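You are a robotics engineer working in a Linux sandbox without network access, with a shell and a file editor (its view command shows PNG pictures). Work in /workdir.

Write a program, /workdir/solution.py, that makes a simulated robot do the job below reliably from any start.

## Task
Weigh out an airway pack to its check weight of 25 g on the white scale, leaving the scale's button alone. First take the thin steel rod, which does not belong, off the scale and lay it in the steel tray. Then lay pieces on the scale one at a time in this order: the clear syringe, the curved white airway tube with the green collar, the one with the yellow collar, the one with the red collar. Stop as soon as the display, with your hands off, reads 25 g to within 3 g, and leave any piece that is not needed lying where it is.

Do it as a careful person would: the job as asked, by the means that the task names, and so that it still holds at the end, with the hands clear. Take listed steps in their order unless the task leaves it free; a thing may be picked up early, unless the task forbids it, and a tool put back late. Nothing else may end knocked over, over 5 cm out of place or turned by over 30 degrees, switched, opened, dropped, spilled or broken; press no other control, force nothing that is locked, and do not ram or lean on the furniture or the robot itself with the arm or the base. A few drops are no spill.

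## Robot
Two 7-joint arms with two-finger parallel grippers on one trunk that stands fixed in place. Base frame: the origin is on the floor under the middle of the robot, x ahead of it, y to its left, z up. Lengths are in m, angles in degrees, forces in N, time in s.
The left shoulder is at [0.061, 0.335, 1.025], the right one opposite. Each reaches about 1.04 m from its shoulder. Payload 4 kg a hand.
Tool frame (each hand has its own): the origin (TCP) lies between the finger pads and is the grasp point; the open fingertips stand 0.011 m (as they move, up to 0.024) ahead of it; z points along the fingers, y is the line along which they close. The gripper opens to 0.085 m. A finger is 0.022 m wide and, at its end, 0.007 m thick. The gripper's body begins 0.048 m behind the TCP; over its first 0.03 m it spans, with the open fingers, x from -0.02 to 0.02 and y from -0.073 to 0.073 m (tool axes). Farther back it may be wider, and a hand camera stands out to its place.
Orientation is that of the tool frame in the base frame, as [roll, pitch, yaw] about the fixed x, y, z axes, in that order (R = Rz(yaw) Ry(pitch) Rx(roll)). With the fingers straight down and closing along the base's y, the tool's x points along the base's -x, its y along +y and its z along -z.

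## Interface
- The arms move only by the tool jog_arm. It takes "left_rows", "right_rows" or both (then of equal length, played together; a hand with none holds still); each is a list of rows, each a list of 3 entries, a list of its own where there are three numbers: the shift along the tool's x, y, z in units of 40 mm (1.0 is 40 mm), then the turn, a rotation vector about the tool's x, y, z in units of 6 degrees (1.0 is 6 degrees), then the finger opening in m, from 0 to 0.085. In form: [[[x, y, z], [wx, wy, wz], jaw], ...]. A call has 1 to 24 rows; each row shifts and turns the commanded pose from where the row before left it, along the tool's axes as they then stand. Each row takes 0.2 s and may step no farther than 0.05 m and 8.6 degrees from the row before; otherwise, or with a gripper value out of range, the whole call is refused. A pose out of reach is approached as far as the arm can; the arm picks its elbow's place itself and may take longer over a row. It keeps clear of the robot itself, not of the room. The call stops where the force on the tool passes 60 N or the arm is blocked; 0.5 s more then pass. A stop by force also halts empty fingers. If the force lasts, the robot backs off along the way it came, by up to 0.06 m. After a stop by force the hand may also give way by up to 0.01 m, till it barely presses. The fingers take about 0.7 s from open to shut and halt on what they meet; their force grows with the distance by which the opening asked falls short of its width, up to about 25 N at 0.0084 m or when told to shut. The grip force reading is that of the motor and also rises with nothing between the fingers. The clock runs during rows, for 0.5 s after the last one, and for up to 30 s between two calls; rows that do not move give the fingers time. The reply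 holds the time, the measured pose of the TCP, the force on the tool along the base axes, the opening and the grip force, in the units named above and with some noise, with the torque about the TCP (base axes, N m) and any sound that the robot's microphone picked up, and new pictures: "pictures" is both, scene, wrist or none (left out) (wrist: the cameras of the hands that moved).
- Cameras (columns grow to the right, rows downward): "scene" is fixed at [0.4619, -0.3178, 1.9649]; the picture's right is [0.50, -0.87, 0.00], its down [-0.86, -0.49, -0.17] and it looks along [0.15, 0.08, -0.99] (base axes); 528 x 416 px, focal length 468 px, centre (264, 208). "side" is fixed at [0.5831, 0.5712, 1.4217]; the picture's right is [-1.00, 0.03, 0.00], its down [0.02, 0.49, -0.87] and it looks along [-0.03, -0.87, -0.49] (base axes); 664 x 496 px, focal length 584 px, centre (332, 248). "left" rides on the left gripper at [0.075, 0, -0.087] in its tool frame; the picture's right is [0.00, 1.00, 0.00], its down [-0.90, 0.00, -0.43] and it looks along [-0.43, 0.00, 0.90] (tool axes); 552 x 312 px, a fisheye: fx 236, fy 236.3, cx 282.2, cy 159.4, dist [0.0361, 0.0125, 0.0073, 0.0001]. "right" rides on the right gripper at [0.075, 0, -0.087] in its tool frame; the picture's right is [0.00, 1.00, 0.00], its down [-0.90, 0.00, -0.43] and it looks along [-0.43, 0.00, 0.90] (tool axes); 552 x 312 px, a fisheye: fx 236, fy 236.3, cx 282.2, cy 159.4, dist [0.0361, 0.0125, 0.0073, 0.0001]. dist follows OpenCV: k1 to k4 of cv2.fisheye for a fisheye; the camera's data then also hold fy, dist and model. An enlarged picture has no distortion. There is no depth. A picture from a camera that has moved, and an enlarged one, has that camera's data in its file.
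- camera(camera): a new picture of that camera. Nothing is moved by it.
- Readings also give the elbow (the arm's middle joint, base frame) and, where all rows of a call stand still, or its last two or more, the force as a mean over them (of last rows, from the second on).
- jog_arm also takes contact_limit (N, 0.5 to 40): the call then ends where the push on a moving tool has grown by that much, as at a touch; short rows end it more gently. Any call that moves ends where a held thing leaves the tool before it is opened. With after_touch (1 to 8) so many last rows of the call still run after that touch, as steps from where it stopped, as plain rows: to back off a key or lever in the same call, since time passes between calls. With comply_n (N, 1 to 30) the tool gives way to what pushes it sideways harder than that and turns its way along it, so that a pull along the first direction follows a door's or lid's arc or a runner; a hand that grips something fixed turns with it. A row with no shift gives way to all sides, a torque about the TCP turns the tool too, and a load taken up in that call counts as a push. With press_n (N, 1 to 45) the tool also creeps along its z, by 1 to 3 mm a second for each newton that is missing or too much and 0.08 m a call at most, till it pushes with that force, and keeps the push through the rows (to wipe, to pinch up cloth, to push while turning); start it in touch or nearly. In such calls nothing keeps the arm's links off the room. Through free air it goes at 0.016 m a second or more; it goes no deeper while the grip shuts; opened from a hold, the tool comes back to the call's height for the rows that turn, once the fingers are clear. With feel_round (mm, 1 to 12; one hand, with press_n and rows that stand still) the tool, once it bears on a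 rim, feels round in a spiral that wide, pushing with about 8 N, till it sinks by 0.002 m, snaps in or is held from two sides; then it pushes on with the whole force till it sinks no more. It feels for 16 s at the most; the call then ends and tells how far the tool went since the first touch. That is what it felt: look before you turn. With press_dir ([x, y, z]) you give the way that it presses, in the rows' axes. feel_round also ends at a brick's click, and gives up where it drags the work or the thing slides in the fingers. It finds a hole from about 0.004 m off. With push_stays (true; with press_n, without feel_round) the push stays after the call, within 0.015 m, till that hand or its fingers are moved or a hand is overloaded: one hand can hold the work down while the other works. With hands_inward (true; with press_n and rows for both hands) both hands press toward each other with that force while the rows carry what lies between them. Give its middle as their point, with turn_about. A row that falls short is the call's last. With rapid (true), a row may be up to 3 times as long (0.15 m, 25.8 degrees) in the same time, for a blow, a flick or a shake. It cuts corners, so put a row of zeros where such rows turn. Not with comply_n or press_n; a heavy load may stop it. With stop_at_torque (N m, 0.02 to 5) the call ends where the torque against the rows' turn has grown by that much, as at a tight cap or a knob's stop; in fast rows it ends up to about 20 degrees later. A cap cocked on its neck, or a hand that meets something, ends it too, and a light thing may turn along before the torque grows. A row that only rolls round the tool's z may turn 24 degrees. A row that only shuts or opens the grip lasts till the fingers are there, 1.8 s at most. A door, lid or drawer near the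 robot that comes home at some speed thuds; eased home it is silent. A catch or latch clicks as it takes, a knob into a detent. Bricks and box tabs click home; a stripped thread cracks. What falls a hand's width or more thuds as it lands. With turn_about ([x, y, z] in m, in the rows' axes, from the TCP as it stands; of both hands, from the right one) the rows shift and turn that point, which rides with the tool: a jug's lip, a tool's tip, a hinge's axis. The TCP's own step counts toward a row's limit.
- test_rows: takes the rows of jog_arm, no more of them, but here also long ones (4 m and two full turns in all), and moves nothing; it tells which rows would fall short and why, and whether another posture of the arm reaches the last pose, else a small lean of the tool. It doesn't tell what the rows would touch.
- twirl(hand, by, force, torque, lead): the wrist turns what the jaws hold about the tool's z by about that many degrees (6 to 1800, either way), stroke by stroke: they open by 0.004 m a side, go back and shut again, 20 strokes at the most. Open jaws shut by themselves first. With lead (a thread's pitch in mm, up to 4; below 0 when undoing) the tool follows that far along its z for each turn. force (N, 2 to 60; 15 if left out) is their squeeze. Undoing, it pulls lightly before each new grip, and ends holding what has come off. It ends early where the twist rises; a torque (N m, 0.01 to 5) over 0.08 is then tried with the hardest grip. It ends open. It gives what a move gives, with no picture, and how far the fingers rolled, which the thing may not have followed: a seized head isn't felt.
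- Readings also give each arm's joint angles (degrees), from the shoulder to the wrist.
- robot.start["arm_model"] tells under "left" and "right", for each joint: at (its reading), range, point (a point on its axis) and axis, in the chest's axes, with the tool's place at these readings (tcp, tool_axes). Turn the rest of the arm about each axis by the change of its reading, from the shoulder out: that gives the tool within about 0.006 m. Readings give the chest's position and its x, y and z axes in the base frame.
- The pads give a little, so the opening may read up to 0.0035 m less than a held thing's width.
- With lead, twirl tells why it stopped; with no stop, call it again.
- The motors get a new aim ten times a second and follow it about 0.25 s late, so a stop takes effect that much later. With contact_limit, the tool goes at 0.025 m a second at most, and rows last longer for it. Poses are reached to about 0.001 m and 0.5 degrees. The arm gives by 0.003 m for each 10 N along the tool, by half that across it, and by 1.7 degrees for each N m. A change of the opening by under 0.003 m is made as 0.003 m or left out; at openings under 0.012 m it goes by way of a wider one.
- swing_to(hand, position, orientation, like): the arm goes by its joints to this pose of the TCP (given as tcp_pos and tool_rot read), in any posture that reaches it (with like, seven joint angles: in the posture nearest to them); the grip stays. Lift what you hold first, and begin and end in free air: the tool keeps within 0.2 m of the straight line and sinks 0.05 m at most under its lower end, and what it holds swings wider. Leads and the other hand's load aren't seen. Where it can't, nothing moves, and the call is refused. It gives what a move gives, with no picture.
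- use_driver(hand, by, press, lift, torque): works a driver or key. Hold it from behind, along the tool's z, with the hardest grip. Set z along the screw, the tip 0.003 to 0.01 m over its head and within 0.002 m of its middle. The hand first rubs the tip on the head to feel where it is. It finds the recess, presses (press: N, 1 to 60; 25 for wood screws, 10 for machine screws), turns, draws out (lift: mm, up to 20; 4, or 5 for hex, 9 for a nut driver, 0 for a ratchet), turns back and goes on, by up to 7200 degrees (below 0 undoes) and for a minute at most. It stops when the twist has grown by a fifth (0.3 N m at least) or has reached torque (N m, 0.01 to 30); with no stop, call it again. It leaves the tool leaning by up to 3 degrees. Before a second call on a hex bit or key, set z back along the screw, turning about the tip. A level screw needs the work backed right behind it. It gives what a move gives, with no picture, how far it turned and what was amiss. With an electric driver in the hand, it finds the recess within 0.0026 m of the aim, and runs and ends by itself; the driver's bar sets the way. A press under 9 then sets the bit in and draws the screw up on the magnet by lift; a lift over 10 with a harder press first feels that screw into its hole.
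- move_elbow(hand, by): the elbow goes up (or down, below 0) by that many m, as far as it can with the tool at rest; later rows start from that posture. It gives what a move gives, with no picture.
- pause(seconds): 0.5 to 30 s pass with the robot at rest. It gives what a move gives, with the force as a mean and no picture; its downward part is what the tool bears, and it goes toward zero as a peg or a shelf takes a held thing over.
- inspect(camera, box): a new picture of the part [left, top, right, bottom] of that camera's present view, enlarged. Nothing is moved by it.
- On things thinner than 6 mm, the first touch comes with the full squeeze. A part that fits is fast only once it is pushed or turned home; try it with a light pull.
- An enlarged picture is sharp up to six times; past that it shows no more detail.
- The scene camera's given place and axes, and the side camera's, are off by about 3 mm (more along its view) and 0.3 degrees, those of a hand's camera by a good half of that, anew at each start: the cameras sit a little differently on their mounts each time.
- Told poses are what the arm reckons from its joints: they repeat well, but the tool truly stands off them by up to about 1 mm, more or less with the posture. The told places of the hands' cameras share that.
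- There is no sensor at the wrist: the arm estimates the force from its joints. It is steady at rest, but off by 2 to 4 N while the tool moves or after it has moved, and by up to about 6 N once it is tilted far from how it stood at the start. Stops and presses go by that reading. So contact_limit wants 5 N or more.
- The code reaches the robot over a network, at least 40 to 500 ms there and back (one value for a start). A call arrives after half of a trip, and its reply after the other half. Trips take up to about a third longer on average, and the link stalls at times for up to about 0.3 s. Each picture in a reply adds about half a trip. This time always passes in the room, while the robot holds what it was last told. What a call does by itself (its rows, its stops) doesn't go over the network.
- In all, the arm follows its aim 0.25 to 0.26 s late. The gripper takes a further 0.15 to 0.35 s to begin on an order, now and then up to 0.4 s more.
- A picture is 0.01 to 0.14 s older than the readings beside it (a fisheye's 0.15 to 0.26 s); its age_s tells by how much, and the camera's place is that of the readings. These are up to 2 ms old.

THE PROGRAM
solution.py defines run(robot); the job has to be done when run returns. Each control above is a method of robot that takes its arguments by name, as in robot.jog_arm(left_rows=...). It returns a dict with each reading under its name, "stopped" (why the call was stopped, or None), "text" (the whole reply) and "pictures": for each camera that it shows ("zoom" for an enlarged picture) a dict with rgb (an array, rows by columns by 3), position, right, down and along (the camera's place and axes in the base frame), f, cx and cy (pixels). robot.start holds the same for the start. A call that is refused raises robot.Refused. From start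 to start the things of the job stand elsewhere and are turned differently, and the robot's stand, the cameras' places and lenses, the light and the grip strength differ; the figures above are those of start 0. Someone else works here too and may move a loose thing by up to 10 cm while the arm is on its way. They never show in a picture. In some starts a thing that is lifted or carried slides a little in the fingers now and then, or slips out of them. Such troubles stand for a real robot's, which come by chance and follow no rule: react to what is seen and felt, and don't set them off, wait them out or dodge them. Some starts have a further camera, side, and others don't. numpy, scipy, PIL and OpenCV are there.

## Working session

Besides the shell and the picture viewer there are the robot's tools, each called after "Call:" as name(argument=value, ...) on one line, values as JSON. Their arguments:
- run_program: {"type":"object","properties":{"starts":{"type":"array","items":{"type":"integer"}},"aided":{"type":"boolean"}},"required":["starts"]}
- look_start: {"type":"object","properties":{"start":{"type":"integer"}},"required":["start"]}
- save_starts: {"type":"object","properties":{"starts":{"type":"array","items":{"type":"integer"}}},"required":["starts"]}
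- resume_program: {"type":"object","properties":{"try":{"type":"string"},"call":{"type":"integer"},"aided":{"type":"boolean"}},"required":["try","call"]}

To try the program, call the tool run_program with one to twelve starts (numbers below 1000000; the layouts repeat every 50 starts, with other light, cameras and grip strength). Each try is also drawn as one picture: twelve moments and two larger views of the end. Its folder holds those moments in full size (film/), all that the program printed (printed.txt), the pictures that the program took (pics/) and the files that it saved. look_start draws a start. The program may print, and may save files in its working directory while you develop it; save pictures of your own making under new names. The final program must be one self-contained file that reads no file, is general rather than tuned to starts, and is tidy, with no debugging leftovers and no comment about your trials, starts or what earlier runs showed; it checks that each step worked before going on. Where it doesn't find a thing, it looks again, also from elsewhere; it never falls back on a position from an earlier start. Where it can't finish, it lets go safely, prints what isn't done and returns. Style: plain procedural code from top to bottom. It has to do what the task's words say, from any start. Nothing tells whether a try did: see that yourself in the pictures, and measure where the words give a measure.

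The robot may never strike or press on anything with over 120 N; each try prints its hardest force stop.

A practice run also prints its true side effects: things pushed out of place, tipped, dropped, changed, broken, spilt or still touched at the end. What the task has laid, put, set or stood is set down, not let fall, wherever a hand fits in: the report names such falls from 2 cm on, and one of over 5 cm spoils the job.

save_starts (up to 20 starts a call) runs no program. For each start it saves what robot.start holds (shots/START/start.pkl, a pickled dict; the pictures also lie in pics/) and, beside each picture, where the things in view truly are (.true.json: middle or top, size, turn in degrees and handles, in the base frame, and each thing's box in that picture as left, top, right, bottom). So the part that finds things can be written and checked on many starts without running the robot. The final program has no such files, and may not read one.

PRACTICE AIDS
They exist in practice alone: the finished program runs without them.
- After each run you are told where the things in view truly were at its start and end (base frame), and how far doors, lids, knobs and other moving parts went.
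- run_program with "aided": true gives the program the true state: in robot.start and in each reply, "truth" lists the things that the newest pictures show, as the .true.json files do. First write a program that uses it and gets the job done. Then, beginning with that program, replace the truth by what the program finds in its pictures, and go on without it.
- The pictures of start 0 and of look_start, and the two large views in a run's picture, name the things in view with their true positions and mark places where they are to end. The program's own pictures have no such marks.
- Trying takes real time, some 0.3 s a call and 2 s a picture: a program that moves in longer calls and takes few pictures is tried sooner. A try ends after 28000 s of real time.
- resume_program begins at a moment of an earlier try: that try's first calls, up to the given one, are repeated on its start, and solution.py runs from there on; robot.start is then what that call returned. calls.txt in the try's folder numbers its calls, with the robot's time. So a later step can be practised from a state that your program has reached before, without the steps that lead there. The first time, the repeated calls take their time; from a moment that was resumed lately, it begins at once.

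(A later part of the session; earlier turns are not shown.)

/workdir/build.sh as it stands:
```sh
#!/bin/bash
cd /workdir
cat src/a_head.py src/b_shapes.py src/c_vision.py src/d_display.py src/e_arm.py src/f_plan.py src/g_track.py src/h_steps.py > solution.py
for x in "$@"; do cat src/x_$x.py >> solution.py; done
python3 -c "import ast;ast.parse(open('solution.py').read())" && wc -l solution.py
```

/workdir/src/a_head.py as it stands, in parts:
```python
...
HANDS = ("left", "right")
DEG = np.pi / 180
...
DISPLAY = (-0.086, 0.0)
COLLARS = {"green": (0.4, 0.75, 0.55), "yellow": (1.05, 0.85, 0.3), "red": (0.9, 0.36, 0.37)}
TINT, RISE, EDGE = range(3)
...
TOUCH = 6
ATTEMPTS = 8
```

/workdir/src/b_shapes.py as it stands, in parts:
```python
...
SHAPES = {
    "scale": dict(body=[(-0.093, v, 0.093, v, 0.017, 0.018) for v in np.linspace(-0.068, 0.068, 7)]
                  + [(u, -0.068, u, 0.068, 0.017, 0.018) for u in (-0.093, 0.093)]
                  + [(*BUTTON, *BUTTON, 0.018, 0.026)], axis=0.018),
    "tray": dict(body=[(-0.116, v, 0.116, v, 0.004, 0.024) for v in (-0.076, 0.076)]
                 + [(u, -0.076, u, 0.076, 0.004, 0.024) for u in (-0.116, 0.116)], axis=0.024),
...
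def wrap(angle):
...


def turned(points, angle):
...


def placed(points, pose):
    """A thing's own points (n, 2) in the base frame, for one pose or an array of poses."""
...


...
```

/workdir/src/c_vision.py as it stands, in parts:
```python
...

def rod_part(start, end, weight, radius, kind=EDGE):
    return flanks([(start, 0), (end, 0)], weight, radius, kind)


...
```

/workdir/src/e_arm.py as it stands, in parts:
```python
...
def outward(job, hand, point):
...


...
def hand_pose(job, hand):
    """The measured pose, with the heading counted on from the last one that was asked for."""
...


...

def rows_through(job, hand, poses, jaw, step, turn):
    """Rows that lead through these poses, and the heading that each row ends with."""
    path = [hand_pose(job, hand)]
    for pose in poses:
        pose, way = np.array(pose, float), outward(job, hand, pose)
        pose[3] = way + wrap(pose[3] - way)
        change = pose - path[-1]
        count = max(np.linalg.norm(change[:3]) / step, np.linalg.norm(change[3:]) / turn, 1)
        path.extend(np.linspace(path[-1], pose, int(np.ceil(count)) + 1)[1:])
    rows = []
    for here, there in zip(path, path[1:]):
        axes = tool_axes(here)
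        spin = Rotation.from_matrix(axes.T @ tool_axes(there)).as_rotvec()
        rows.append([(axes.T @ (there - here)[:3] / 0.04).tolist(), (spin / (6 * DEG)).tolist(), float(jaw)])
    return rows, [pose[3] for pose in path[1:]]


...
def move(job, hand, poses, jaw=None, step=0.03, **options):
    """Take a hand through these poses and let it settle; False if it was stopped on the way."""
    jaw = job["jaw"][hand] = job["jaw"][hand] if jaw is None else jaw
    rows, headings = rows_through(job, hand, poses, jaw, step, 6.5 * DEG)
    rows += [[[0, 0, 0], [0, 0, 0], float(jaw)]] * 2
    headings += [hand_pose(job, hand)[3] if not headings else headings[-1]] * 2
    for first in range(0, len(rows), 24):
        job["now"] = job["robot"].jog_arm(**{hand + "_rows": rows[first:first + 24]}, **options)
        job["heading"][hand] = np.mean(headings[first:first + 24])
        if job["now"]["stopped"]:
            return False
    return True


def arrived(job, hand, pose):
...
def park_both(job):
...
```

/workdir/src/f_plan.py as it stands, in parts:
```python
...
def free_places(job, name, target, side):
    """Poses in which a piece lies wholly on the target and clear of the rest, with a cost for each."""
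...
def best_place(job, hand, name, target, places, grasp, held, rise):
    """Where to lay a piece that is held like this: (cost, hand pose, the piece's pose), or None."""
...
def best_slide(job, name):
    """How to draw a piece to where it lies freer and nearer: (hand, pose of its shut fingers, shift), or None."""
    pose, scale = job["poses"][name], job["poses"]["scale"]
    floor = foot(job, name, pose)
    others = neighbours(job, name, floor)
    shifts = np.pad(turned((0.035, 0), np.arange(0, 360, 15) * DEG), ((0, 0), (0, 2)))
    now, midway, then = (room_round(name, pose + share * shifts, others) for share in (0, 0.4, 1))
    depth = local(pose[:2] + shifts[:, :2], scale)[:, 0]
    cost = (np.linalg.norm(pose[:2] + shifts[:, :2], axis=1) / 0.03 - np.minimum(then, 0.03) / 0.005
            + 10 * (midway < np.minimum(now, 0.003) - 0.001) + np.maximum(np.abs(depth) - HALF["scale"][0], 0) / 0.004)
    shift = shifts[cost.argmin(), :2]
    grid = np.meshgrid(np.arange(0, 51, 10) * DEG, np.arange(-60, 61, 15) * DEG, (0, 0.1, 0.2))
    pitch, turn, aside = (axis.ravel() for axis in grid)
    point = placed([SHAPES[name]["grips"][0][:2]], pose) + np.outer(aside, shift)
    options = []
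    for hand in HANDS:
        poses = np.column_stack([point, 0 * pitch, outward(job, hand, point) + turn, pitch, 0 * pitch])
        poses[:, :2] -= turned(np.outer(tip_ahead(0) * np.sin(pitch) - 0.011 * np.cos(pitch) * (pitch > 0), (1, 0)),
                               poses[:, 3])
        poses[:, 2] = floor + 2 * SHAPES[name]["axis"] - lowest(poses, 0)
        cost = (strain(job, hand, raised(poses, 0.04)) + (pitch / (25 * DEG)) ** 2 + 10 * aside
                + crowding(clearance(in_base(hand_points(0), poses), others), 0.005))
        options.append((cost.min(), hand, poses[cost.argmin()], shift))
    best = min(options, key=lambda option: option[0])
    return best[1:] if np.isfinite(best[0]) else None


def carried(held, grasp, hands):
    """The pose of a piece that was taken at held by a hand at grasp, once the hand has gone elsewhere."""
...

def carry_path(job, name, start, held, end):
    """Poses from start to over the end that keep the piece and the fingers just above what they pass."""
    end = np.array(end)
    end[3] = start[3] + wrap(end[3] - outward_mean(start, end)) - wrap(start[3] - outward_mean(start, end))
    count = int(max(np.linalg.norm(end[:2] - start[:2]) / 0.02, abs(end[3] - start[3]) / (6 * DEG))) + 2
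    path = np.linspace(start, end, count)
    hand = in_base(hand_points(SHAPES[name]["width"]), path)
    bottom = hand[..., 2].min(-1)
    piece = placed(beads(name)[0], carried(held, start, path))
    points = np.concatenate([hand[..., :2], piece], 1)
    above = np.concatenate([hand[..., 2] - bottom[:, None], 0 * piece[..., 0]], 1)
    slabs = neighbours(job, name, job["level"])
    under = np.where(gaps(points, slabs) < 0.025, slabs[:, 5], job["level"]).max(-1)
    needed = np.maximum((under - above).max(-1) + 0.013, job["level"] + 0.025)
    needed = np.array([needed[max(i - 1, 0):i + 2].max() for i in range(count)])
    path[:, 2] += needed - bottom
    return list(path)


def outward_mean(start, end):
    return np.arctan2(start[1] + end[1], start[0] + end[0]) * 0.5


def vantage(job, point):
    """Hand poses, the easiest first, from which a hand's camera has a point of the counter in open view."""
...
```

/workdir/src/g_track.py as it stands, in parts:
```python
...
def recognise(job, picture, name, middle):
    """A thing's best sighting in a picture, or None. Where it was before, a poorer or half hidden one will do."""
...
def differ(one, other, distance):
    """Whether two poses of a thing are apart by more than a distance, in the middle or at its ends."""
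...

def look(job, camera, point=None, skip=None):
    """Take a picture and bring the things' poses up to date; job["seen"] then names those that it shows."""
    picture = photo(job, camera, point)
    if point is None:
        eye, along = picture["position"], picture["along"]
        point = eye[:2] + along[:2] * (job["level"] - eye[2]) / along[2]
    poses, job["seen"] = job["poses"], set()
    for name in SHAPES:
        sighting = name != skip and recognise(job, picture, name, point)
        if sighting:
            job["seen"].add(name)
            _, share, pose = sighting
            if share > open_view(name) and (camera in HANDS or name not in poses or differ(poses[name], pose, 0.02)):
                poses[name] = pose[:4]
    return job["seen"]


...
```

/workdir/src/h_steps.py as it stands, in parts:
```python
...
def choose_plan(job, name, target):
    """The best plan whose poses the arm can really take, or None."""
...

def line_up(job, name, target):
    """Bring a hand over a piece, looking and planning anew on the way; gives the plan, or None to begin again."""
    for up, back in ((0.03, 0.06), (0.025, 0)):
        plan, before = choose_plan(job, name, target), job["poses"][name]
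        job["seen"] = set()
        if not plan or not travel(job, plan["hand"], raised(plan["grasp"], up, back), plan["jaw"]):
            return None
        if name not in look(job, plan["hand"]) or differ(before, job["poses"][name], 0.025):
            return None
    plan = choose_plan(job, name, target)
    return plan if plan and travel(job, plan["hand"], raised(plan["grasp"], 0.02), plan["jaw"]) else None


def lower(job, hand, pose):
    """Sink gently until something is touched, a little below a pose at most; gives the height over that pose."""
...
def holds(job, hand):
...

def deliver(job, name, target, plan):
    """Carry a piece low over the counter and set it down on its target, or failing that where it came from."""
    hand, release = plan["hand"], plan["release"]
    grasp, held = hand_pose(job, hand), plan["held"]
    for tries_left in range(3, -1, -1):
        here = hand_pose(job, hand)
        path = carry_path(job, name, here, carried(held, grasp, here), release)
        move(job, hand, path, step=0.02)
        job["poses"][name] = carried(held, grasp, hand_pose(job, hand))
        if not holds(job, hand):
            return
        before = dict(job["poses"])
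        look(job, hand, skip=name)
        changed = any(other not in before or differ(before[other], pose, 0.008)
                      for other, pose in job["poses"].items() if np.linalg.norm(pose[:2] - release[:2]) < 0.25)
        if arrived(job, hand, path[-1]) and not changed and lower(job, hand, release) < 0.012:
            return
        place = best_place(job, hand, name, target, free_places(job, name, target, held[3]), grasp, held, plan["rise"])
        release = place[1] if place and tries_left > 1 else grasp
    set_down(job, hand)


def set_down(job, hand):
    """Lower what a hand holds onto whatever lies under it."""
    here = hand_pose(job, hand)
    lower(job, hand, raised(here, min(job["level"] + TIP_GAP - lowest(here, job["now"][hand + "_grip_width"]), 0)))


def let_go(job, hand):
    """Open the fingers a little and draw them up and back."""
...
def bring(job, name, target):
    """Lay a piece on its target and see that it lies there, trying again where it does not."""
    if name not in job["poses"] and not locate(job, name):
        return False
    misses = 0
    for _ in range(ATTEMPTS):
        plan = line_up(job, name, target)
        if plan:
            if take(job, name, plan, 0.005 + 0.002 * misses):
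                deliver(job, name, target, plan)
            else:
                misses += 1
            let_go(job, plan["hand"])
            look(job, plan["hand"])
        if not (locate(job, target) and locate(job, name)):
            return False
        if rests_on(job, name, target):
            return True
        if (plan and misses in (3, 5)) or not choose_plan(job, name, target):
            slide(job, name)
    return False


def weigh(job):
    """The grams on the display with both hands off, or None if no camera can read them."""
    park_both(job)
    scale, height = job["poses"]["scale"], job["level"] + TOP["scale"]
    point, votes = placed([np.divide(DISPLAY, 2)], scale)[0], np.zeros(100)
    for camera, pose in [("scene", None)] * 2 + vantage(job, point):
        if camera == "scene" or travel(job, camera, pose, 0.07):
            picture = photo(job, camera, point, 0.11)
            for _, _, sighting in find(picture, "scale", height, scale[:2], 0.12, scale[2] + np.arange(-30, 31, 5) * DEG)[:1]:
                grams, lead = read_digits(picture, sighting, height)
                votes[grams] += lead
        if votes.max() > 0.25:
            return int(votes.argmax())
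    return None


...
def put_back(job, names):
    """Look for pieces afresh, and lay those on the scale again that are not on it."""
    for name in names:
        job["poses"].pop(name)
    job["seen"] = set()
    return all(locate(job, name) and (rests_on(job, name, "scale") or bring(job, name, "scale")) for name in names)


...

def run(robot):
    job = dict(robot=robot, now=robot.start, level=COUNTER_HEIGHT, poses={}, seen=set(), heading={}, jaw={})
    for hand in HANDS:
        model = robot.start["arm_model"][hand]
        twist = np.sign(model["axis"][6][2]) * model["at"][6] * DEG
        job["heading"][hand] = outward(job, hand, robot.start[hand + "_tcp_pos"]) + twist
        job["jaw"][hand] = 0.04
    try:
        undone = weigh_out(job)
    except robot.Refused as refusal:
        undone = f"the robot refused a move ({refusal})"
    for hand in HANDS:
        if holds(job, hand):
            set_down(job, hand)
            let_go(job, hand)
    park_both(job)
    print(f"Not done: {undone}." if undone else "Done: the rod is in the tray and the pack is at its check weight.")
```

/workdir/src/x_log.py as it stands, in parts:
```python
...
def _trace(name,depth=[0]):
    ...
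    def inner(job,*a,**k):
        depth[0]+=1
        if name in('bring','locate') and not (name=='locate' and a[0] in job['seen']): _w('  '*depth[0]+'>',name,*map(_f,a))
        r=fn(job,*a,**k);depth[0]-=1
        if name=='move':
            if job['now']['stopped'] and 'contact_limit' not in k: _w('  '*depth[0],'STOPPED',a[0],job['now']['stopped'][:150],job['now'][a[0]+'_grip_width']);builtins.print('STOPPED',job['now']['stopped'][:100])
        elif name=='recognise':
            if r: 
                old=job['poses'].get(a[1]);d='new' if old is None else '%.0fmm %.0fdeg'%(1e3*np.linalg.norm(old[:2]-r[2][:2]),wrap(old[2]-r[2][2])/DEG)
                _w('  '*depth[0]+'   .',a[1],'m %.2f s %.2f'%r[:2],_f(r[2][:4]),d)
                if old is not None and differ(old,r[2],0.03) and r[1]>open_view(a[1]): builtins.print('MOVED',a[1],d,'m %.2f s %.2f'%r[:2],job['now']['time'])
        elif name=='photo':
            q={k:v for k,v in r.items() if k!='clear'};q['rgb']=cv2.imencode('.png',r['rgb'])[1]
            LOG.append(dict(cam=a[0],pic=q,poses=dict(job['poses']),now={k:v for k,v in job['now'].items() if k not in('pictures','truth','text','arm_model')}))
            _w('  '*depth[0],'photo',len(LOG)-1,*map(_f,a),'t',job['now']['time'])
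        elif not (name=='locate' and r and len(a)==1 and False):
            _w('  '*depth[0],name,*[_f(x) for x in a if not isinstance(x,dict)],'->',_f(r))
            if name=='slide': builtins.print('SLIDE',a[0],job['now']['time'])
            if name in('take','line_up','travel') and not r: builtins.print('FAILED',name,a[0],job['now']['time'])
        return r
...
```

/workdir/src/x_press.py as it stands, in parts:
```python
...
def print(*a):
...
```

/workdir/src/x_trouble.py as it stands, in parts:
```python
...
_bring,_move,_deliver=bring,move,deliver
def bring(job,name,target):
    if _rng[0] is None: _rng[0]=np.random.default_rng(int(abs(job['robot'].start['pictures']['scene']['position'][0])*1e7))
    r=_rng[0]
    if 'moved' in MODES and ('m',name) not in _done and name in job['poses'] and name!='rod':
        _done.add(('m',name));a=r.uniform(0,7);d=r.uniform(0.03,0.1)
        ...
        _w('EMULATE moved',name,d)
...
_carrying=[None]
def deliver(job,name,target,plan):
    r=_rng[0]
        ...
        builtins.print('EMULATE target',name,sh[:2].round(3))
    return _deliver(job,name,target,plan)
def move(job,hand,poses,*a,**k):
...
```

Call:
resume_program(try="016_start66", call=120)

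```text
start 66: the program ran to its end; ended at 400 s after 71 calls; force stops 0; side effects: green oral airway was let fall 4 cm into its place; picture: runs/017_start66/film.png
truly, at the start (base frame, m): skin retractor middle [0.764, -0.1, 0.907], turned 180.0 degrees; steel instrument tray middle [0.81, -0.458, 0.897], turned 52.0 degrees; medium syringe middle [0.901, 0.058, 0.893], turned -169.0 degrees; swab scale middle [0.746, -0.1, 0.894], turned -90.0 degrees; green oral airway middle [0.594, -0.257, 0.892], turned 110.0 degrees; yellow oral airway middle [0.665, 0.051, 0.892], turned -157.0 degrees; swab scale tare button middle [0.66, -0.155, 0.904], slid to -0.0 (shut 0.0, open 0.002); red oral airway middle [0.727, 0.202, 0.892], turned 180.0 degrees
truly, at the end (base frame, m): skin retractor middle [0.81, -0.459, 0.894], turned -147.0 degrees; steel instrument tray middle [0.81, -0.458, 0.897], turned 52.0 degrees; medium syringe middle [0.789, -0.104, 0.911], turned 169.0 degrees; swab scale middle [0.746, -0.1, 0.894], turned -90.0 degrees; green oral airway middle [0.723, -0.217, 0.892], turned 167.0 degrees; yellow oral airway middle [0.665, 0.051, 0.892], turned -157.0 degrees; swab scale tare button middle [0.66, -0.155, 0.904], slid to -0.0 (shut 0.0, open 0.002); red oral airway middle [0.727, 0.202, 0.892], turned 180.0 degrees
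truly, parts that move: swab scale tare button slides from 0 (shut) to 2 (open) mm: -0 at the start, -0 to -0 on the way, -0 at the end
[ 0.69652037 -0.21535979  2.86915793  1.        ]
(0, 6, 0, -135, 0) touch 0.0007 hand [-0.017  -0.0162 -0.0024] [0.9, 0.9, 5.6] None piece [-0.001  0.002 -0.022] True
(0, 15, 0, -135, 0) touch 0.0007 hand [-0.014  -0.0119 -0.0025] [5.2, 4.0, 14.8] None piece [0.    0.004 0.011] True
(0, 6, -0.012, -90, 0) touch 0.0008 hand [ 0.0001 -0.0247 -0.0002] [2.7, 0.5, 6.4] None piece [ 0.001 -0.026  0.066] True
(25, 6, 0, -135, 0) touch 0.0003 hand [-0.0177 -0.0156 -0.0022] [0.6, 0.1, 5.1] None piece [-0.001  0.002 -0.065] True
(25, 15, 0, -90, 0) touch 0.0001 hand [ 0.0019 -0.0157 -0.0004] [-0.5, 7.0, 14.5] None piece [ 0.002 -0.015 -0.007] True
(0, 6, 0, -90, 90) touch 0.0005 hand [-0.0005 -0.0239 -0.0002] [1.3, 1.6, 5.7] None piece [ 0.001 -0.025  0.016] True
(0, 15, 0, 0, 0) touch 0.0008 hand [ 0.0249  0.0007 -0.0005] [-3.4, -0.4, 14.4] None piece [ 0.025  0.003 -0.   ] True
(0, 4, 0, 90, 0) touch 0.0010 hand [ 0.0008  0.0241 -0.0004] [1.6, -1.4, 4.0] None piece [ 0.     0.026 -0.011] True
(25, 6, 0, 90, 0) touch 0.0002 hand [-0.0001  0.024  -0.0003] [0.5, -1.6, 5.4] None piece [-0.     0.024  0.   ] True
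(25, 6, 0, 180, 0) touch 0.0002 hand [-0.0233 -0.0019 -0.0018] [4.1, -1.4, 5.5] None piece [-0.001  0.003  0.033] True
```

```bash
cd /workdir && cp -r src src_before_tidy && python3 - <<'EOF'
import re
def sub(path, old, new, count=1):
    s=open(path).read()
    assert old in s, (path, old)
    if count==1: assert s.count(old)==1,(path,old,s.count(old))
    open(path,'w').write(s.replace(old,new))

sub('src/a_head.py','ATTEMPTS = 8','ATTEMPTS = 10')

# outlines: one name for straight round parts
s=open('src/c_vision.py').read().replace('rod_part','shaft')
open('src/c_vision.py','w').write(s)
sub('src/c_vision.py','''def shaft(start, end, weight, radius, kind=EDGE):
''','''def shaft(start, end, weight, radius, kind=EDGE):
    """Marks on both sides of a straight, round stretch of a thing's axis."""
''')

# heading unwinding shared by rows and carry path
sub('src/e_arm.py','''def rows_through(job, hand, poses, jaw, step, turn):
    """Rows that lead through these poses, and the heading that each row ends with."""
    path = [hand_pose(job, hand)]
    for pose in poses:
        pose, way = np.array(pose, float), outward(job, hand, pose)
        pose[3] = way + wrap(pose[3] - way)
        change = pose - path[-1]
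''','''def unwound(job, hand, pose):
    """A hand pose with its heading counted the way that twists the wrist least."""
    pose, way = np.array(pose, float), outward(job, hand, pose)
    pose[3] = way + wrap(pose[3] - way)
    return pose


def rows_through(job, hand, poses, jaw, step, turn):
    """Rows that lead through these poses, and the heading that each row ends with."""
    path = [hand_pose(job, hand)]
    for pose in poses:
        pose = unwound(job, hand, pose)
        change = pose - path[-1]
''')
sub('src/e_arm.py','''    headings += [hand_pose(job, hand)[3] if not headings else headings[-1]] * 2
''','''    headings += headings[-1:] * 2
''')
sub('src/f_plan.py','''def carry_path(job, name, start, held, end):
    """Poses from start to over the end that keep the piece and the fingers just above what they pass."""
    end = np.array(end)
    end[3] = start[3] + wrap(end[3] - outward_mean(start, end)) - wrap(start[3] - outward_mean(start, end))
''','''def carry_path(job, name, start, held, end):
    """Poses from start to over the end that keep the piece and the fingers just above what they pass."""
''')
sub('src/f_plan.py','''def outward_mean(start, end):
    return np.arctan2(start[1] + end[1], start[0] + end[0]) * 0.5


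''','')
sub('src/h_steps.py','carried(held, grasp, here), release)','carried(held, grasp, here), unwound(job, hand, release))')

# slide: never toward an airway's tip
sub('src/f_plan.py','''    shift = shifts[cost.argmin(), :2]
''','''    if name in COLLARS:
        # An airway tapers toward its tip, so fingers drawn that way slip off it.
        cost += np.maximum(turned(shifts[:, :2], -pose[2])[:, 0], 0) / 0.001
    shift = shifts[cost.argmin(), :2]
''')

sub('src/h_steps.py','''def line_up(job, name, target):
    """Bring a hand over a piece, looking and planning anew on the way; gives the plan, or None to begin again."""
    for up, back in ((0.03, 0.06), (0.025, 0)):
''','''def line_up(job, name, target, wary):
    """Bring a hand over a piece, looking and planning anew on the way; gives the plan, or None to begin again.

    From right above, the fingers may hide the piece; only a wary hand insists on seeing it from there as well.
    """
    for up, back, must_see in ((0.03, 0.06, True), (0.025, 0, wary)):
''')
sub('src/h_steps.py','''        if name not in look(job, plan["hand"]) or differ(before, job["poses"][name], 0.025):
''','''        if (name not in look(job, plan["hand"]) and must_see) or differ(before, job["poses"][name], 0.025):
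''')
sub('src/h_steps.py','''    for _ in range(ATTEMPTS):
        plan = line_up(job, name, target)
''','''    for attempt in range(ATTEMPTS):
        plan = line_up(job, name, target, wary=attempt == 0)
''')
sub('src/h_steps.py','''        if (plan and misses in (3, 5)) or not choose_plan(job, name, target):
''','''        if attempt in (3, 6) or not choose_plan(job, name, target):
''')
sub('src/h_steps.py','''    point, votes = placed([np.divide(DISPLAY, 2)], scale)[0], np.zeros(100)
''','''    point, votes = placed([np.divide(DISPLAY, 2)], scale)[0], np.zeros(100)
    yaws = scale[2] + np.arange(-30, 31, 5) * DEG
''')
sub('src/h_steps.py','''scale[:2], 0.12, scale[2] + np.arange(-30, 31, 5) * DEG)[:1]:''','''scale[:2], 0.12, yaws)[:1]:''')
sub('src/h_steps.py','''def run(robot):
''','''def withdraw(job):
    """Set down whatever is still held, and draw both hands back."""
    for hand in HANDS:
        if holds(job, hand):
            set_down(job, hand)
            let_go(job, hand)
    park_both(job)


def run(robot):
''')
sub('src/h_steps.py','''        undone = f"the robot refused a move ({refusal})"
    for hand in HANDS:
        if holds(job, hand):
            set_down(job, hand)
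            let_go(job, hand)
    park_both(job)
''','''        undone = f"the robot refused a move ({refusal})"
    try:
        withdraw(job)
    except robot.Refused as refusal:
        undone = undone or f"the hands are not drawn back ({refusal})"
''')
EOF
sed -i 's/def bring(job,name,target):/def bring(job,name,target):/' src/x_trouble.py
./build.sh && awk 'length>120{print FILENAME": "FNR": "length}' src/[a-h]_*.py; ./build.sh log trouble m3
```

```text
1116 solution.py
1197 solution.py
```

Call:
run_program(starts=[57,58,59,62,63,64])

```text
start 57: the program ran to its end; ended at 266 s after 133 calls; force stops 0; side effects: none; picture: runs/018_start57/film.png
truly, at the start (base frame, m): skin retractor middle [0.698, 0.323, 0.907], turned 180.0 degrees; steel instrument tray middle [0.749, -0.115, 0.897], turned 111.0 degrees; medium syringe middle [0.831, 0.585, 0.893], turned 138.0 degrees; swab scale middle [0.68, 0.323, 0.894], turned -90.0 degrees; green oral airway middle [0.548, 0.166, 0.892], turned 154.0 degrees; yellow oral airway middle [0.659, 0.535, 0.892], turned -70.0 degrees; swab scale tare button middle [0.594, 0.268, 0.904], slid to -0.0 (shut 0.0, open 0.002)
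truly, at the end (base frame, m): skin retractor middle [0.752, -0.121, 0.893], turned 130.0 degrees; steel instrument tray middle [0.749, -0.115, 0.897], turned 111.0 degrees; medium syringe middle [0.727, 0.322, 0.911], turned -169.0 degrees; swab scale middle [0.68, 0.323, 0.894], turned -90.0 degrees; green oral airway middle [0.726, 0.377, 0.91], turned 170.0 degrees; yellow oral airway middle [0.727, 0.268, 0.91], turned -11.0 degrees; swab scale tare button middle [0.594, 0.268, 0.904], slid to -0.0 (shut 0.0, open 0.002); red oral airway middle [0.661, 0.625, 0.892], turned 180.0 degrees
truly, parts that move: swab scale tare button slides from 0 (shut) to 2 (open) mm: -0 at the start, -0 to -0 on the way, -0 at the end
EMULATE target rod [-0.039  0.01 ]
MOVED tray 37mm 0deg m 0.97 s 0.68 76.8
With the syringe piece the display reads 9 g.
EMULATE target green [-0.018 -0.092]
MOVED syringe 103mm -2deg m 0.82 s 1.00 175.3
MOVED scale 96mm -1deg m 0.79 s 0.84 179.2
With the green piece the display reads 17 g.
With the yellow piece the display reads 25 g.
Done: the rod is in the tray and the pack is at its check weight.

start 58: the program ran to its end; ended at 302 s after 141 calls; force stops 0; side effects: none; picture: runs/018_start58/film.png
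truly, at the start (base frame, m): skin retractor middle [0.698, -0.049, 0.907], turned 180.0 degrees; steel instrument tray middle [0.841, -0.503, 0.897], turned -94.0 degrees; medium syringe middle [0.846, 0.089, 0.893], turned -162.0 degrees; swab scale middle [0.68, -0.049, 0.894], turned -90.0 degrees; green oral airway middle [0.582, -0.252, 0.892], turned -141.0 degrees; yellow oral airway middle [0.619, 0.095, 0.892], turned 26.0 degrees; swab scale tare button middle [0.594, -0.104, 0.904], slid to -0.0 (shut 0.0, open 0.002); red oral airway middle [0.661, 0.253, 0.892], turned 180.0 degrees
truly, at the end (base frame, m): skin retractor middle [0.841, -0.504, 0.893], turned 125.0 degrees; steel instrument tray middle [0.841, -0.503, 0.897], turned -94.0 degrees; medium syringe middle [0.741, -0.015, 0.911], turned 169.0 degrees; swab scale middle [0.68, -0.049, 0.894], turned -90.0 degrees; green oral airway middle [0.713, -0.104, 0.91], turned 175.0 degrees; yellow oral airway middle [0.647, -0.03, 0.91], turned 66.0 degrees; red oral airway middle [0.661, 0.253, 0.892], turned 180.0 degrees; swab scale tare button middle [0.594, -0.104, 0.904], slid to -0.0 (shut 0.0, open 0.002)
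truly, parts that move: swab scale tare button slides from 0 (shut) to 2 (open) mm: -0 at the start, -0 to -0 on the way, -0 at the end
EMULATE target rod [-0.065 -0.012]
MOVED tray 65mm 180deg m 0.91 s 0.61 82.5
With the syringe piece the display reads 9 g.
EMULATE target green [0.005 0.093]
MOVED scale 88mm -1deg m 0.73 s 0.63 204.0
MOVED syringe 56mm 3deg m 0.83 s 1.00 204.0
With the green piece the display reads 17 g.
With the yellow piece the display reads 25 g.
Done: the rod is in the tray and the pack is at its check weight.

start 59: the program ran to its end; ended at 382 s after 176 calls; force stops 0; side effects: none; picture: runs/018_start59/film.png
truly, at the start (base frame, m): skin retractor middle [0.698, 0.372, 0.907], turned 180.0 degrees; steel instrument tray middle [0.858, -0.105, 0.897], turned 119.0 degrees; medium syringe middle [0.826, 0.628, 0.893], turned 78.0 degrees; swab scale middle [0.68, 0.372, 0.894], turned -90.0 degrees; green oral airway middle [0.551, 0.215, 0.892], turned -75.0 degrees; yellow oral airway middle [0.603, 0.525, 0.892], turned -142.0 degrees; swab scale tare button middle [0.594, 0.317, 0.904], slid to -0.0 (shut 0.0, open 0.002)
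truly, at the end (base frame, m): skin retractor middle [0.859, -0.108, 0.893], turned 139.0 degrees; steel instrument tray middle [0.858, -0.105, 0.897], turned 119.0 degrees; medium syringe middle [0.725, 0.371, 0.911], turned -10.0 degrees; swab scale middle [0.68, 0.372, 0.894], turned -90.0 degrees; green oral airway middle [0.732, 0.425, 0.91], turned -11.0 degrees; yellow oral airway middle [0.707, 0.318, 0.91], turned 170.0 degrees; swab scale tare button middle [0.594, 0.317, 0.904], slid to -0.0 (shut 0.0, open 0.002); red oral airway middle [0.661, 0.674, 0.892], turned 180.0 degrees
truly, parts that move: swab scale tare button slides from 0 (shut) to 2 (open) mm: -0 at the start, -0 to -0 on the way, -0 at the end
EMULATE target rod [-0.06  -0.051]
MOVED tray 76mm 0deg m 0.88 s 0.94 141.3
With the syringe piece the display reads 9 g.
EMULATE target green [0.046 0.011]
MOVED scale 45mm 0deg m 0.85 s 0.78 293.3
MOVED syringe 47mm 3deg m 0.80 s 1.00 293.3
With the green piece the display reads 17 g.
With the yellow piece the display reads 25 g.
Done: the rod is in the tray and the pack is at its check weight.

start 62: the program ran to its end; ended at 289 s after 139 calls; force stops 0; side effects: none; picture: runs/018_start62/film.png
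truly, at the start (base frame, m): skin retractor middle [0.698, -0.035, 0.907], turned -180.0 degrees; steel instrument tray middle [0.745, -0.406, 0.897], turned 5.0 degrees; medium syringe middle [0.814, 0.117, 0.893], turned 133.0 degrees; swab scale middle [0.68, -0.035, 0.894], turned -90.0 degrees; green oral airway middle [0.553, -0.285, 0.892], turned 22.0 degrees; yellow oral airway middle [0.642, 0.176, 0.892], turned 60.0 degrees; swab scale tare button middle [0.594, -0.09, 0.904], slid to -0.0 (shut 0.0, open 0.002); red oral airway middle [0.661, 0.267, 0.892], turned -180.0 degrees
truly, at the end (base frame, m): skin retractor middle [0.734, -0.407, 0.893], turned -175.0 degrees; steel instrument tray middle [0.745, -0.406, 0.897], turned 5.0 degrees; medium syringe middle [0.724, -0.035, 0.911], turned 170.0 degrees; swab scale middle [0.68, -0.035, 0.894], turned -90.0 degrees; green oral airway middle [0.726, 0.021, 0.91], turned -2.0 degrees; yellow oral airway middle [0.719, -0.089, 0.91], turned 169.0 degrees; red oral airway middle [0.661, 0.267, 0.892], turned -180.0 degrees; swab scale tare button middle [0.594, -0.09, 0.904], slid to -0.0 (shut 0.0, open 0.002)
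truly, parts that move: swab scale tare button slides from 0 (shut) to 2 (open) mm: -0 at the start, -0 to -0 on the way, -0 at the end
EMULATE target rod [-0.041 -0.002]
With the syringe piece the display reads 9 g.
EMULATE target green [-0.015 -0.047]
MOVED syringe 50mm -179deg m 0.69 s 0.85 153.2
MOVED syringe 13mm 179deg m 0.87 s 0.90 157.2
MOVED scale 52mm -2deg m 0.83 s 0.94 175.8
STOPPED stopped in row 3 (right hand): the held thing left the tool; the commanded pose is now the measured 
SLIDE green 192.0
With the green piece the display reads 17 g.
With the yellow piece the display reads 25 g.
Done: the rod is in the tray and the pack is at its check weight.

start 63: the program ran to its end; ended at 270 s after 135 calls; force stops 0; side effects: none; picture: runs/018_start63/film.png
truly, at the start (base frame, m): skin retractor middle [0.698, 0.005, 0.907], turned 180.0 degrees; steel instrument tray middle [0.671, -0.467, 0.897], turned 4.0 degrees; medium syringe middle [0.715, 0.19, 0.893], turned 57.0 degrees; swab scale middle [0.68, 0.005, 0.894], turned -90.0 degrees; green oral airway middle [0.525, -0.017, 0.892], turned 107.0 degrees; yellow oral airway middle [0.552, 0.151, 0.892], turned 153.0 degrees; swab scale tare button middle [0.594, -0.05, 0.904], slid to -0.0 (shut 0.0, open 0.002); red oral airway middle [0.661, 0.307, 0.892], turned 180.0 degrees
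truly, at the end (base frame, m): skin retractor middle [0.674, -0.469, 0.893], turned -177.0 degrees; steel instrument tray middle [0.671, -0.467, 0.897], turned 4.0 degrees; medium syringe middle [0.719, 0.002, 0.911], turned 0.0 degrees; swab scale middle [0.68, 0.005, 0.894], turned -90.0 degrees; green oral airway middle [0.723, 0.058, 0.91], turned 170.0 degrees; yellow oral airway middle [0.722, -0.051, 0.91], turned 180.0 degrees; red oral airway middle [0.661, 0.307, 0.892], turned 180.0 degrees; swab scale tare button middle [0.594, -0.05, 0.904], slid to -0.0 (shut 0.0, open 0.002)
truly, parts that move: swab scale tare button slides from 0 (shut) to 2 (open) mm: -0 at the start, -0 to -0 on the way, -0 at the end
EMULATE target rod [ 0.025 -0.078]
MOVED tray 47mm -6deg m 0.71 s 0.46 80.4
MOVED tray 34mm 6deg m 1.03 s 0.54 82.8
With the syringe piece the display reads 9 g.
EMULATE target green [-0.021  0.036]
MOVED syringe 44mm 1deg m 0.66 s 0.85 166.2
MOVED scale 42mm -1deg m 0.80 s 1.00 184.4
With the green piece the display reads 17 g.
With the yellow piece the display reads 25 g.
Done: the rod is in the tray and the pack is at its check weight.

start 64: the program ran to its end; ended at 339 s after 165 calls; force stops 0; side effects: none; picture: runs/018_start64/film.png
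truly, at the start (base frame, m): skin retractor middle [0.698, -0.06, 0.907], turned 180.0 degrees; steel instrument tray middle [0.788, -0.445, 0.897], turned 56.0 degrees; medium syringe middle [0.826, 0.188, 0.893], turned -179.0 degrees; swab scale middle [0.68, -0.06, 0.894], turned -90.0 degrees; green oral airway middle [0.526, -0.216, 0.892], turned 134.0 degrees; yellow oral airway middle [0.604, 0.157, 0.892], turned 146.0 degrees; swab scale tare button middle [0.594, -0.115, 0.904], slid to -0.0 (shut 0.0, open 0.002); red oral airway middle [0.661, 0.242, 0.892], turned 180.0 degrees
truly, at the end (base frame, m): skin retractor middle [0.787, -0.447, 0.893], turned -134.0 degrees; steel instrument tray middle [0.788, -0.445, 0.897], turned 56.0 degrees; medium syringe middle [0.718, -0.07, 0.911], turned -168.0 degrees; swab scale middle [0.68, -0.06, 0.894], turned -90.0 degrees; green oral airway middle [0.723, -0.01, 0.91], turned 179.0 degrees; yellow oral airway middle [0.731, -0.108, 0.91], turned -159.0 degrees; red oral airway middle [0.661, 0.242, 0.892], turned 180.0 degrees; swab scale tare button middle [0.594, -0.115, 0.904], slid to -0.0 (shut 0.0, open 0.002)
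truly, parts that move: swab scale tare button slides from 0 (shut) to 2 (open) mm: -0 at the start, -0 to -0 on the way, -0 at the end
EMULATE target rod [0.064 0.022]
MOVED tray 67mm 0deg m 0.95 s 0.78 107.0
With the syringe piece the display reads 9 g.
EMULATE target green [0.058 0.023]
MOVED syringe 74mm -23deg m 0.77 s 1.00 233.6
MOVED scale 58mm -0deg m 0.82 s 0.83 238.0
With the green piece the display reads 17 g.
With the yellow piece the display reads 25 g.
Done: the rod is in the tray and the pack is at its check weight.
```

```bash
cd /workdir; grep -n "take green" -A62 runs/018_start62/full.txt | cut -c1-150 | head -75
```

```text
121:   take green 0.0050 -> True
122-     photo 20 right None t 153.2
123-       . tray m 0.78 s 0.26 [0.745, -0.38, 0.142, 1.0] 19mm -3deg
124-       . syringe m 0.69 s 0.85 [0.734, -0.038, 6.095, 1.0] 50mm -179deg
125-     photo 21 right None t 157.2
126-       . syringe m 0.87 s 0.90 [0.722, -0.036, 2.974, 1.0] 13mm 179deg
127-     photo 22 right None t 161.0
128-       . syringe m 0.93 s 0.92 [0.722, -0.036, 2.981, 1.0] 0mm -0deg
129-     lower right [0.706, -0.138, 0.929, 6.375, 0.44, 0.0] -> 0.0000
130-   deliver green scale -> None
131-   grip right 0.0480 -> 0.0481
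132-   photo 23 right None t 171.5
133-     . tray m 0.95 s 0.37 [0.745, -0.403, 0.104, 1.0] 8mm -1deg
134-     . syringe m 0.99 s 1.00 [0.723, -0.037, 2.974, 1.0] 1mm 0deg
135-     . green m 0.98 s 1.00 [0.711, -0.144, -0.396, 1.0] 7mm 21deg
136-    > locate scale
137-     travel right [0.59, -0.096, 1.015, 0.127, 0.349, 0.0] 0.0700 -> True
138-     photo 24 right None t 175.8
139-       . scale m 0.83 s 0.94 [0.678, -0.036, 0.0, 1.0] 52mm -2deg
140-       . syringe m 0.93 s 1.00 [0.722, -0.036, 2.953, 1.0] 1mm 1deg
141-       . green m 0.97 s 1.00 [0.714, -0.145, -0.43, 1.0] 3mm 2deg
142-       . yellow m 0.72 s 0.45 [0.638, 0.164, 0.99, 1.0] 14mm 1deg
143-   locate scale -> True
144-   locate green -> True
145-   choose_plan green scale -> None
146-     best_slide green -> ('right', array([ 0.72445496, -0.1444749 ,  0.92502745,  0.27892741,  0.17453293,
147-        0.        ]), array([-0.0175    , -0.03031089]))
148-     travel right [0.724, -0.144, 0.95, 0.279, 0.175, 0.0] 0.0020 -> True
149-     lower right [0.724, -0.144, 0.925, 0.279, 0.175, 0.0] -> -0.0003
150-     STOPPED right stopped in row 3 (right hand): the held thing left the tool; the commanded pose is now the measured one 0.0008
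151-     photo 25 right None t 192.0
152-       . scale m 0.67 s 0.56 [0.678, -0.034, 0.0, 1.0] 2mm 0deg
153-       . tray m 0.90 s 0.28 [0.747, -0.405, 0.098, 1.0] 11mm -1deg
154-       . rod m 0.67 s 0.75 [0.731, -0.411, 3.241, 1.0] 7mm -1deg
155-       . syringe m 0.98 s 1.00 [0.721, -0.036, 2.967, 1.0] 1mm -1deg
156-       . green m 1.06 s 1.00 [0.693, -0.172, -0.396, 1.0] 5mm -2deg
157-   slide green -> None
158-     choose_plan green scale -> right cost 3.0 [ 0.692 -0.172  0.912] [-16.  20.   0.] jaw 0.059 to [0.722 0.021 0.93 ] [ 7. 20.  0.]
159-     travel right [0.672, -0.166, 0.999, -0.274, 0.349, 0.0] 0.0592 -> True
160-     photo 26 right None t 197.6
161-       . scale m 0.89 s 0.38 [0.68, -0.037, 0.0, 1.0] 4mm 0deg
162-       . tray m 0.85 s 0.44 [0.74, -0.403, 0.087, 1.0] 5mm 0deg
163-       . rod m 0.72 s 0.63 [0.732, -0.407, 3.159, 1.0] 4mm 5deg
164-       . syringe m 1.00 s 0.69 [0.724, -0.036, 2.967, 1.0] 3mm 0deg
165-       . green m 1.05 s 1.00 [0.693, -0.171, -0.396, 1.0] 1mm 0deg
166-     choose_plan green scale -> right cost 1.7 [ 0.692 -0.171  0.912] [-16.  20.   0.] jaw 0.059 to [0.722 0.021 0.93 ] [ 7. 20.  0.]
167-     travel right [0.692, -0.171, 0.937, -0.274, 0.349, 0.0] 0.0592 -> True
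168-     photo 27 right None t 201.5
169-       . syringe m 0.87 s 0.37 [0.725, -0.036, 2.79, 1.0] 4mm 10deg
170-       . green m 1.02 s 1.00 [0.692, -0.171, -0.407, 1.0] 1mm 1deg
171-     choose_plan green scale -> right cost 1.7 [ 0.692 -0.171  0.912] [-16.  20.   0.] jaw 0.059 to [0.722 0.021 0.93 ] [ 7. 20.  0.]
172-     travel right [0.692, -0.171, 0.932, -0.285, 0.349, 0.0] 0.0592 -> True
173-   line_up green scale -> right cost 1.7 [ 0.692 -0.171  0.912] [-16.  20.   0.] jaw 0.059 to [0.722 0.021 0.93 ] [ 7. 20.  0.]
174-     lower right [0.692, -0.171, 0.912, -0.285, 0.349, 0.0] -> -0.0054
175-     grip right 0 -> 0.0340
176:   take green 0.0050 -> True
177-     photo 28 right None t 217.8
178-       . scale m 0.68 s 0.26 [0.675, -0.036, -0.011, 1.0] 3mm 1deg
179-       . syringe m 0.75 s 0.45 [0.734, -0.038, 3.176, 1.0] 14mm -12deg
180-     lower right [0.722, 0.021, 0.93, 0.122, 0.349, 0.0] -> -0.0012
181-   deliver green scale -> None
182-   grip right 0.0480 -> 0.0481
183-   photo 29 right None t 229.9
184-     . scale m 0.99 s 0.49 [0.678, -0.035, 0.0, 1.0] 1mm 0deg
185-     . syringe m 0.90 s 0.73 [0.723, -0.034, 2.926, 1.0] 3mm 2deg
186-     . green m 1.05 s 1.00 [0.725, 0.022, -0.043, 1.0] 3mm 2deg
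187-     . yellow m 0.89 s 0.37 [0.643, 0.178, 1.06, 1.0] 2mm -3deg
188-     . red m 0.93 s 0.89 [0.66, 0.267, 3.133, 1.0] 2mm -1deg
189-   locate scale -> True
190-   locate green -> True
191- bring green scale -> True
192-   photo 30 scene [0.635, -0.035] 0.1100 t 235.8
193- weigh -> 17
194-  > bring yellow scale
195-     choose_plan yellow scale -> left cost 4.3 [0.645 0.188 0.912] [245.  25.   0.] jaw 0.062 to [ 0.703 -0.089  0.93 ] [357.  25.   0.]
```

```bash
cd /workdir && for s in 57 58 63 64; do echo == $s; grep -n "take green" -A40 runs/018_start$s/full.txt | cut -c1-130 | sed '/deliver/q' | grep -v "yellow\|red\|tray\|rod"; done
```

```text
== 57
112:   take green 0.0050 -> True
113-     photo 21 left None t 163.8
114-     lower left [0.702, 0.175, 0.93, 6.388, 0.262, 0.0] -> -0.0074
115-   deliver green scale -> None
== 58
116:   take green 0.0050 -> True
117-     photo 20 right None t 168.6
118-     lower right [0.72, -0.017, 0.93, 12.67, 0.349, 0.0] -> 0.0163
119-     photo 21 right None t 174.5
120-     lower right [0.72, -0.017, 0.93, 6.39, 0.349, -0.005] -> 0.0168
121-     photo 22 right None t 180.5
122-     lower right [0.72, -0.017, 0.93, 6.39, 0.349, -0.005] -> 0.0167
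123-     photo 23 right None t 189.4
124-     lower right [0.577, -0.257, 0.912, 0.791, 0.349, -0.005] -> 0.0003
125-   deliver green scale -> None
== 63
112:   take green 0.0050 -> True
113-     photo 21 left None t 166.2
114-       . syringe m 0.66 s 0.85 [0.725, 0.0, -0.028, 1.0] 44mm 1deg
115-     photo 22 left None t 170.9
116-       . syringe m 1.00 s 1.00 [0.723, 0.001, -0.014, 1.0] 3mm -1deg
117-     lower left [0.683, 0.084, 0.929, -0.072, 0.433, 0.002] -> -0.0000
118-   deliver green scale -> None
== 64
154:   take green 0.0050 -> True
155-     photo 28 right None t 224.3
156-     lower right [0.771, -0.094, 0.93, 12.681, 0.262, 0.0] -> 0.0062
157-   deliver green scale -> None
```

```bash
cd /workdir && cat data.py | head -40; cat runs/013_start37/printed.txt | head; ls runs | tr '\n' ' ' | cut -c1-1800; python3 - <<'EOF'
import glob,re
tot={};miss=[]
for f in sorted(glob.glob('runs/01[1-6]_*/full.txt')):
    L=open(f).read().split('\n')
    for i,l in enumerate(L):
        m=re.match(r'\s+take (\w+) .*True',l)
        if m and 'photo' in L[i+1]:
            tgt='tray' if m[1]=='rod' else 'scale'
            j=i+2;seen=None
            while L[j].strip().startswith('.'):
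                if L[j].split()[1]==tgt: seen=L[j].split()[2:6]
                j+=1
            tot.setdefault(m[1],[]).append(seen)
            if not seen: miss.append((f.split('/')[1],L[i+1].split()[1],m[1]))
print()
for k,v in tot.items(): print(k,len(v),sum(x is None for x in v),sorted(float(x[3]) for x in v if x)[::5],sorted(float(x[1]) for x in v if x)[::5])
print(miss)
EOF
```

```text
import pickle,glob,cv2,numpy as np,re
def pose_of(n,t): return np.array([*t['centre'][:2],np.radians(t['yaw']+(90 if n=='scale' else 0)),1. if t['tilt']<90 else -1.])
def entries(pattern='runs/0*',skip=('003','004','005','006'),tags=None):
    for f in sorted(glob.glob('/workdir/'+pattern+'/log.pkl')):
        run=f.split('/')[-2]
        if run[:3] in skip: continue
        L=pickle.load(open(f,'rb'))
        for i,e in enumerate(L):
            if tags and not re.search(tags,e['tag']): continue
            e=dict(e);p=dict(e['pic']);p['rgb']=cv2.imdecode(p['rgb'],1);e['pic']=p;e['run']=run;e['i']=i
            e['poses']={n:pose_of(n,t) for n,t in e['truth'].items()}
            e['z']={n:t['centre'][2] for n,t in e['truth'].items()}
            yield e
With the syringe piece the display reads 9 g.
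With the green piece the display reads 17 g.
With the yellow piece the display reads 25 g.
Done: the rod is in the tray and the pack is at its check weight.
003_start0 004_start0 005_start0 006_start0 007_start0 007_start18 007_start21 007_start30 008_start1 008_start10 008_start11 008_start12 008_start2 008_start3 008_start4 008_start5 008_start6 008_start7 008_start8 008_start9 009_start25 009_start31 009_start32 009_start38 009_start54 009_start71 010_start1 011_start0 011_start18 012_start13 012_start14 012_start15 012_start16 012_start17 012_start19 012_start20 012_start22 012_start23 012_start24 013_start14 013_start19 013_start26 013_start27 013_start28 013_start29 013_start33 013_start34 013_start35 013_start36 013_start37 013_start39 014_start52 014_start53 014_start55 014_start56 014_start68 014_start75 015_start57 015_start58 015_start59 015_start60 015_start61 015_start62 016_start60 016_start61 016_start63 016_start64 016_start65 016_start66 017_start66 018_start57 018_start58 018_start59 018_start62 018_start63 018_start64 

rod 40 0 [0.46, 0.49, 0.5, 0.5, 0.5, 0.52, 0.53, 0.55] [0.88, 0.99, 1.02, 1.03, 1.05, 1.06, 1.06, 1.08]
syringe 41 2 [0.25, 0.27, 0.28, 0.28, 0.28, 0.29, 0.29, 0.3] [0.75, 0.79, 0.84, 0.88, 0.93, 0.97, 1.0, 1.02]
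green 37 1 [0.26, 0.28, 0.28, 0.29, 0.31, 0.33, 0.34, 0.37] [0.65, 0.71, 0.75, 0.78, 0.81, 0.83, 0.91, 0.96]
yellow 35 6 [0.26, 0.27, 0.29, 0.3, 0.32, 0.4] [0.67, 0.7, 0.72, 0.76, 0.78, 0.83]
red 5 0 [0.7] [0.8]
[('012_start20', '25', 'yellow'), ('013_start36', '30', 'yellow'), ('013_start39', '29', 'yellow'), ('014_start52', '30', 'yellow'), ('014_start53', '17', 'syringe'), ('014_start68', '16', 'syringe'), ('014_start75', '23', 'green'), ('014_start75', '30', 'yellow'), ('016_start60', '39', 'yellow')]
```

```bash
cd /workdir && python3 - <<'EOF'
def sub(path, old, new):
    s=open(path).read()
    assert s.count(old)==1,(path,old,s.count(old))
    open(path,'w').write(s.replace(old,new))
sub('src/g_track.py','''def look(job, camera, point=None, skip=None):''','''def look(job, camera, point=None, names=tuple(SHAPES)):''')
sub('src/g_track.py','''    for name in SHAPES:
        sighting = name != skip and recognise(job, picture, name, point)
''','''    for name in names:
        sighting = recognise(job, picture, name, point)
''')
s=open('src/h_steps.py').read()
a=s.index('def deliver(');b=s.index('def set_down(')
s=s[:a]+'''def deliver(job, name, target, plan, wary):
    """Carry a piece low over the counter and set it down on its target, or failing that where it came from.

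    The hand hides much of the target; only a wary hand insists on seeing it before the piece is lowered.
    """
    hand, release = plan["hand"], plan["release"]
    grasp, held = hand_pose(job, hand), plan["held"]
    others = [other for other in SHAPES if other != name]
    for tries_left in range(4, -1, -1):
        here = hand_pose(job, hand)
        path = carry_path(job, name, here, carried(held, grasp, here), unwound(job, hand, release))
        move(job, hand, path, step=0.02)
        job["poses"][name] = carried(held, grasp, hand_pose(job, hand))
        if not holds(job, hand):
            return
        before = dict(job["poses"])
        seen = target in look(job, hand, names=others) or look(job, "scene", before[target][:2], [target])
        changed = any(other not in before or differ(before[other], pose, 0.008)
                      for other, pose in job["poses"].items() if np.linalg.norm(pose[:2] - release[:2]) < 0.25)
        if arrived(job, hand, path[-1]) and (seen or not wary) and not changed and lower(job, hand, release) < 0.012:
            break
        place = best_place(job, hand, name, target, free_places(job, name, target, held[3]), grasp, held, plan["rise"])
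        release = place[1] if place and tries_left > 1 else grasp
    if not job["now"]["stopped"]:
        set_down(job, hand)


'''+s[b:]
open('src/h_steps.py','w').write(s)
sub('src/h_steps.py','deliver(job, name, target, plan)\n','deliver(job, name, target, plan, wary=attempt == 0)\n')
s=open('src/x_trouble.py').read()
s=s.replace('def deliver(job,name,target,plan):','def deliver(job,name,target,plan,wary):').replace('return _deliver(job,name,target,plan)','return _deliver(job,name,target,plan,wary)')
open('src/x_trouble.py','w').write(s)
s=open('src/x_log.py').read()
s=s.replace("if name=='slide': builtins.print('SLIDE',a[0],job['now']['time'])","if name in('slide','set_down'): builtins.print(name.upper(),a[0],job['now']['time'])")
open('src/x_log.py','w').write(s)
EOF
./build.sh log trouble m3
```

```text
1202 solution.py
```

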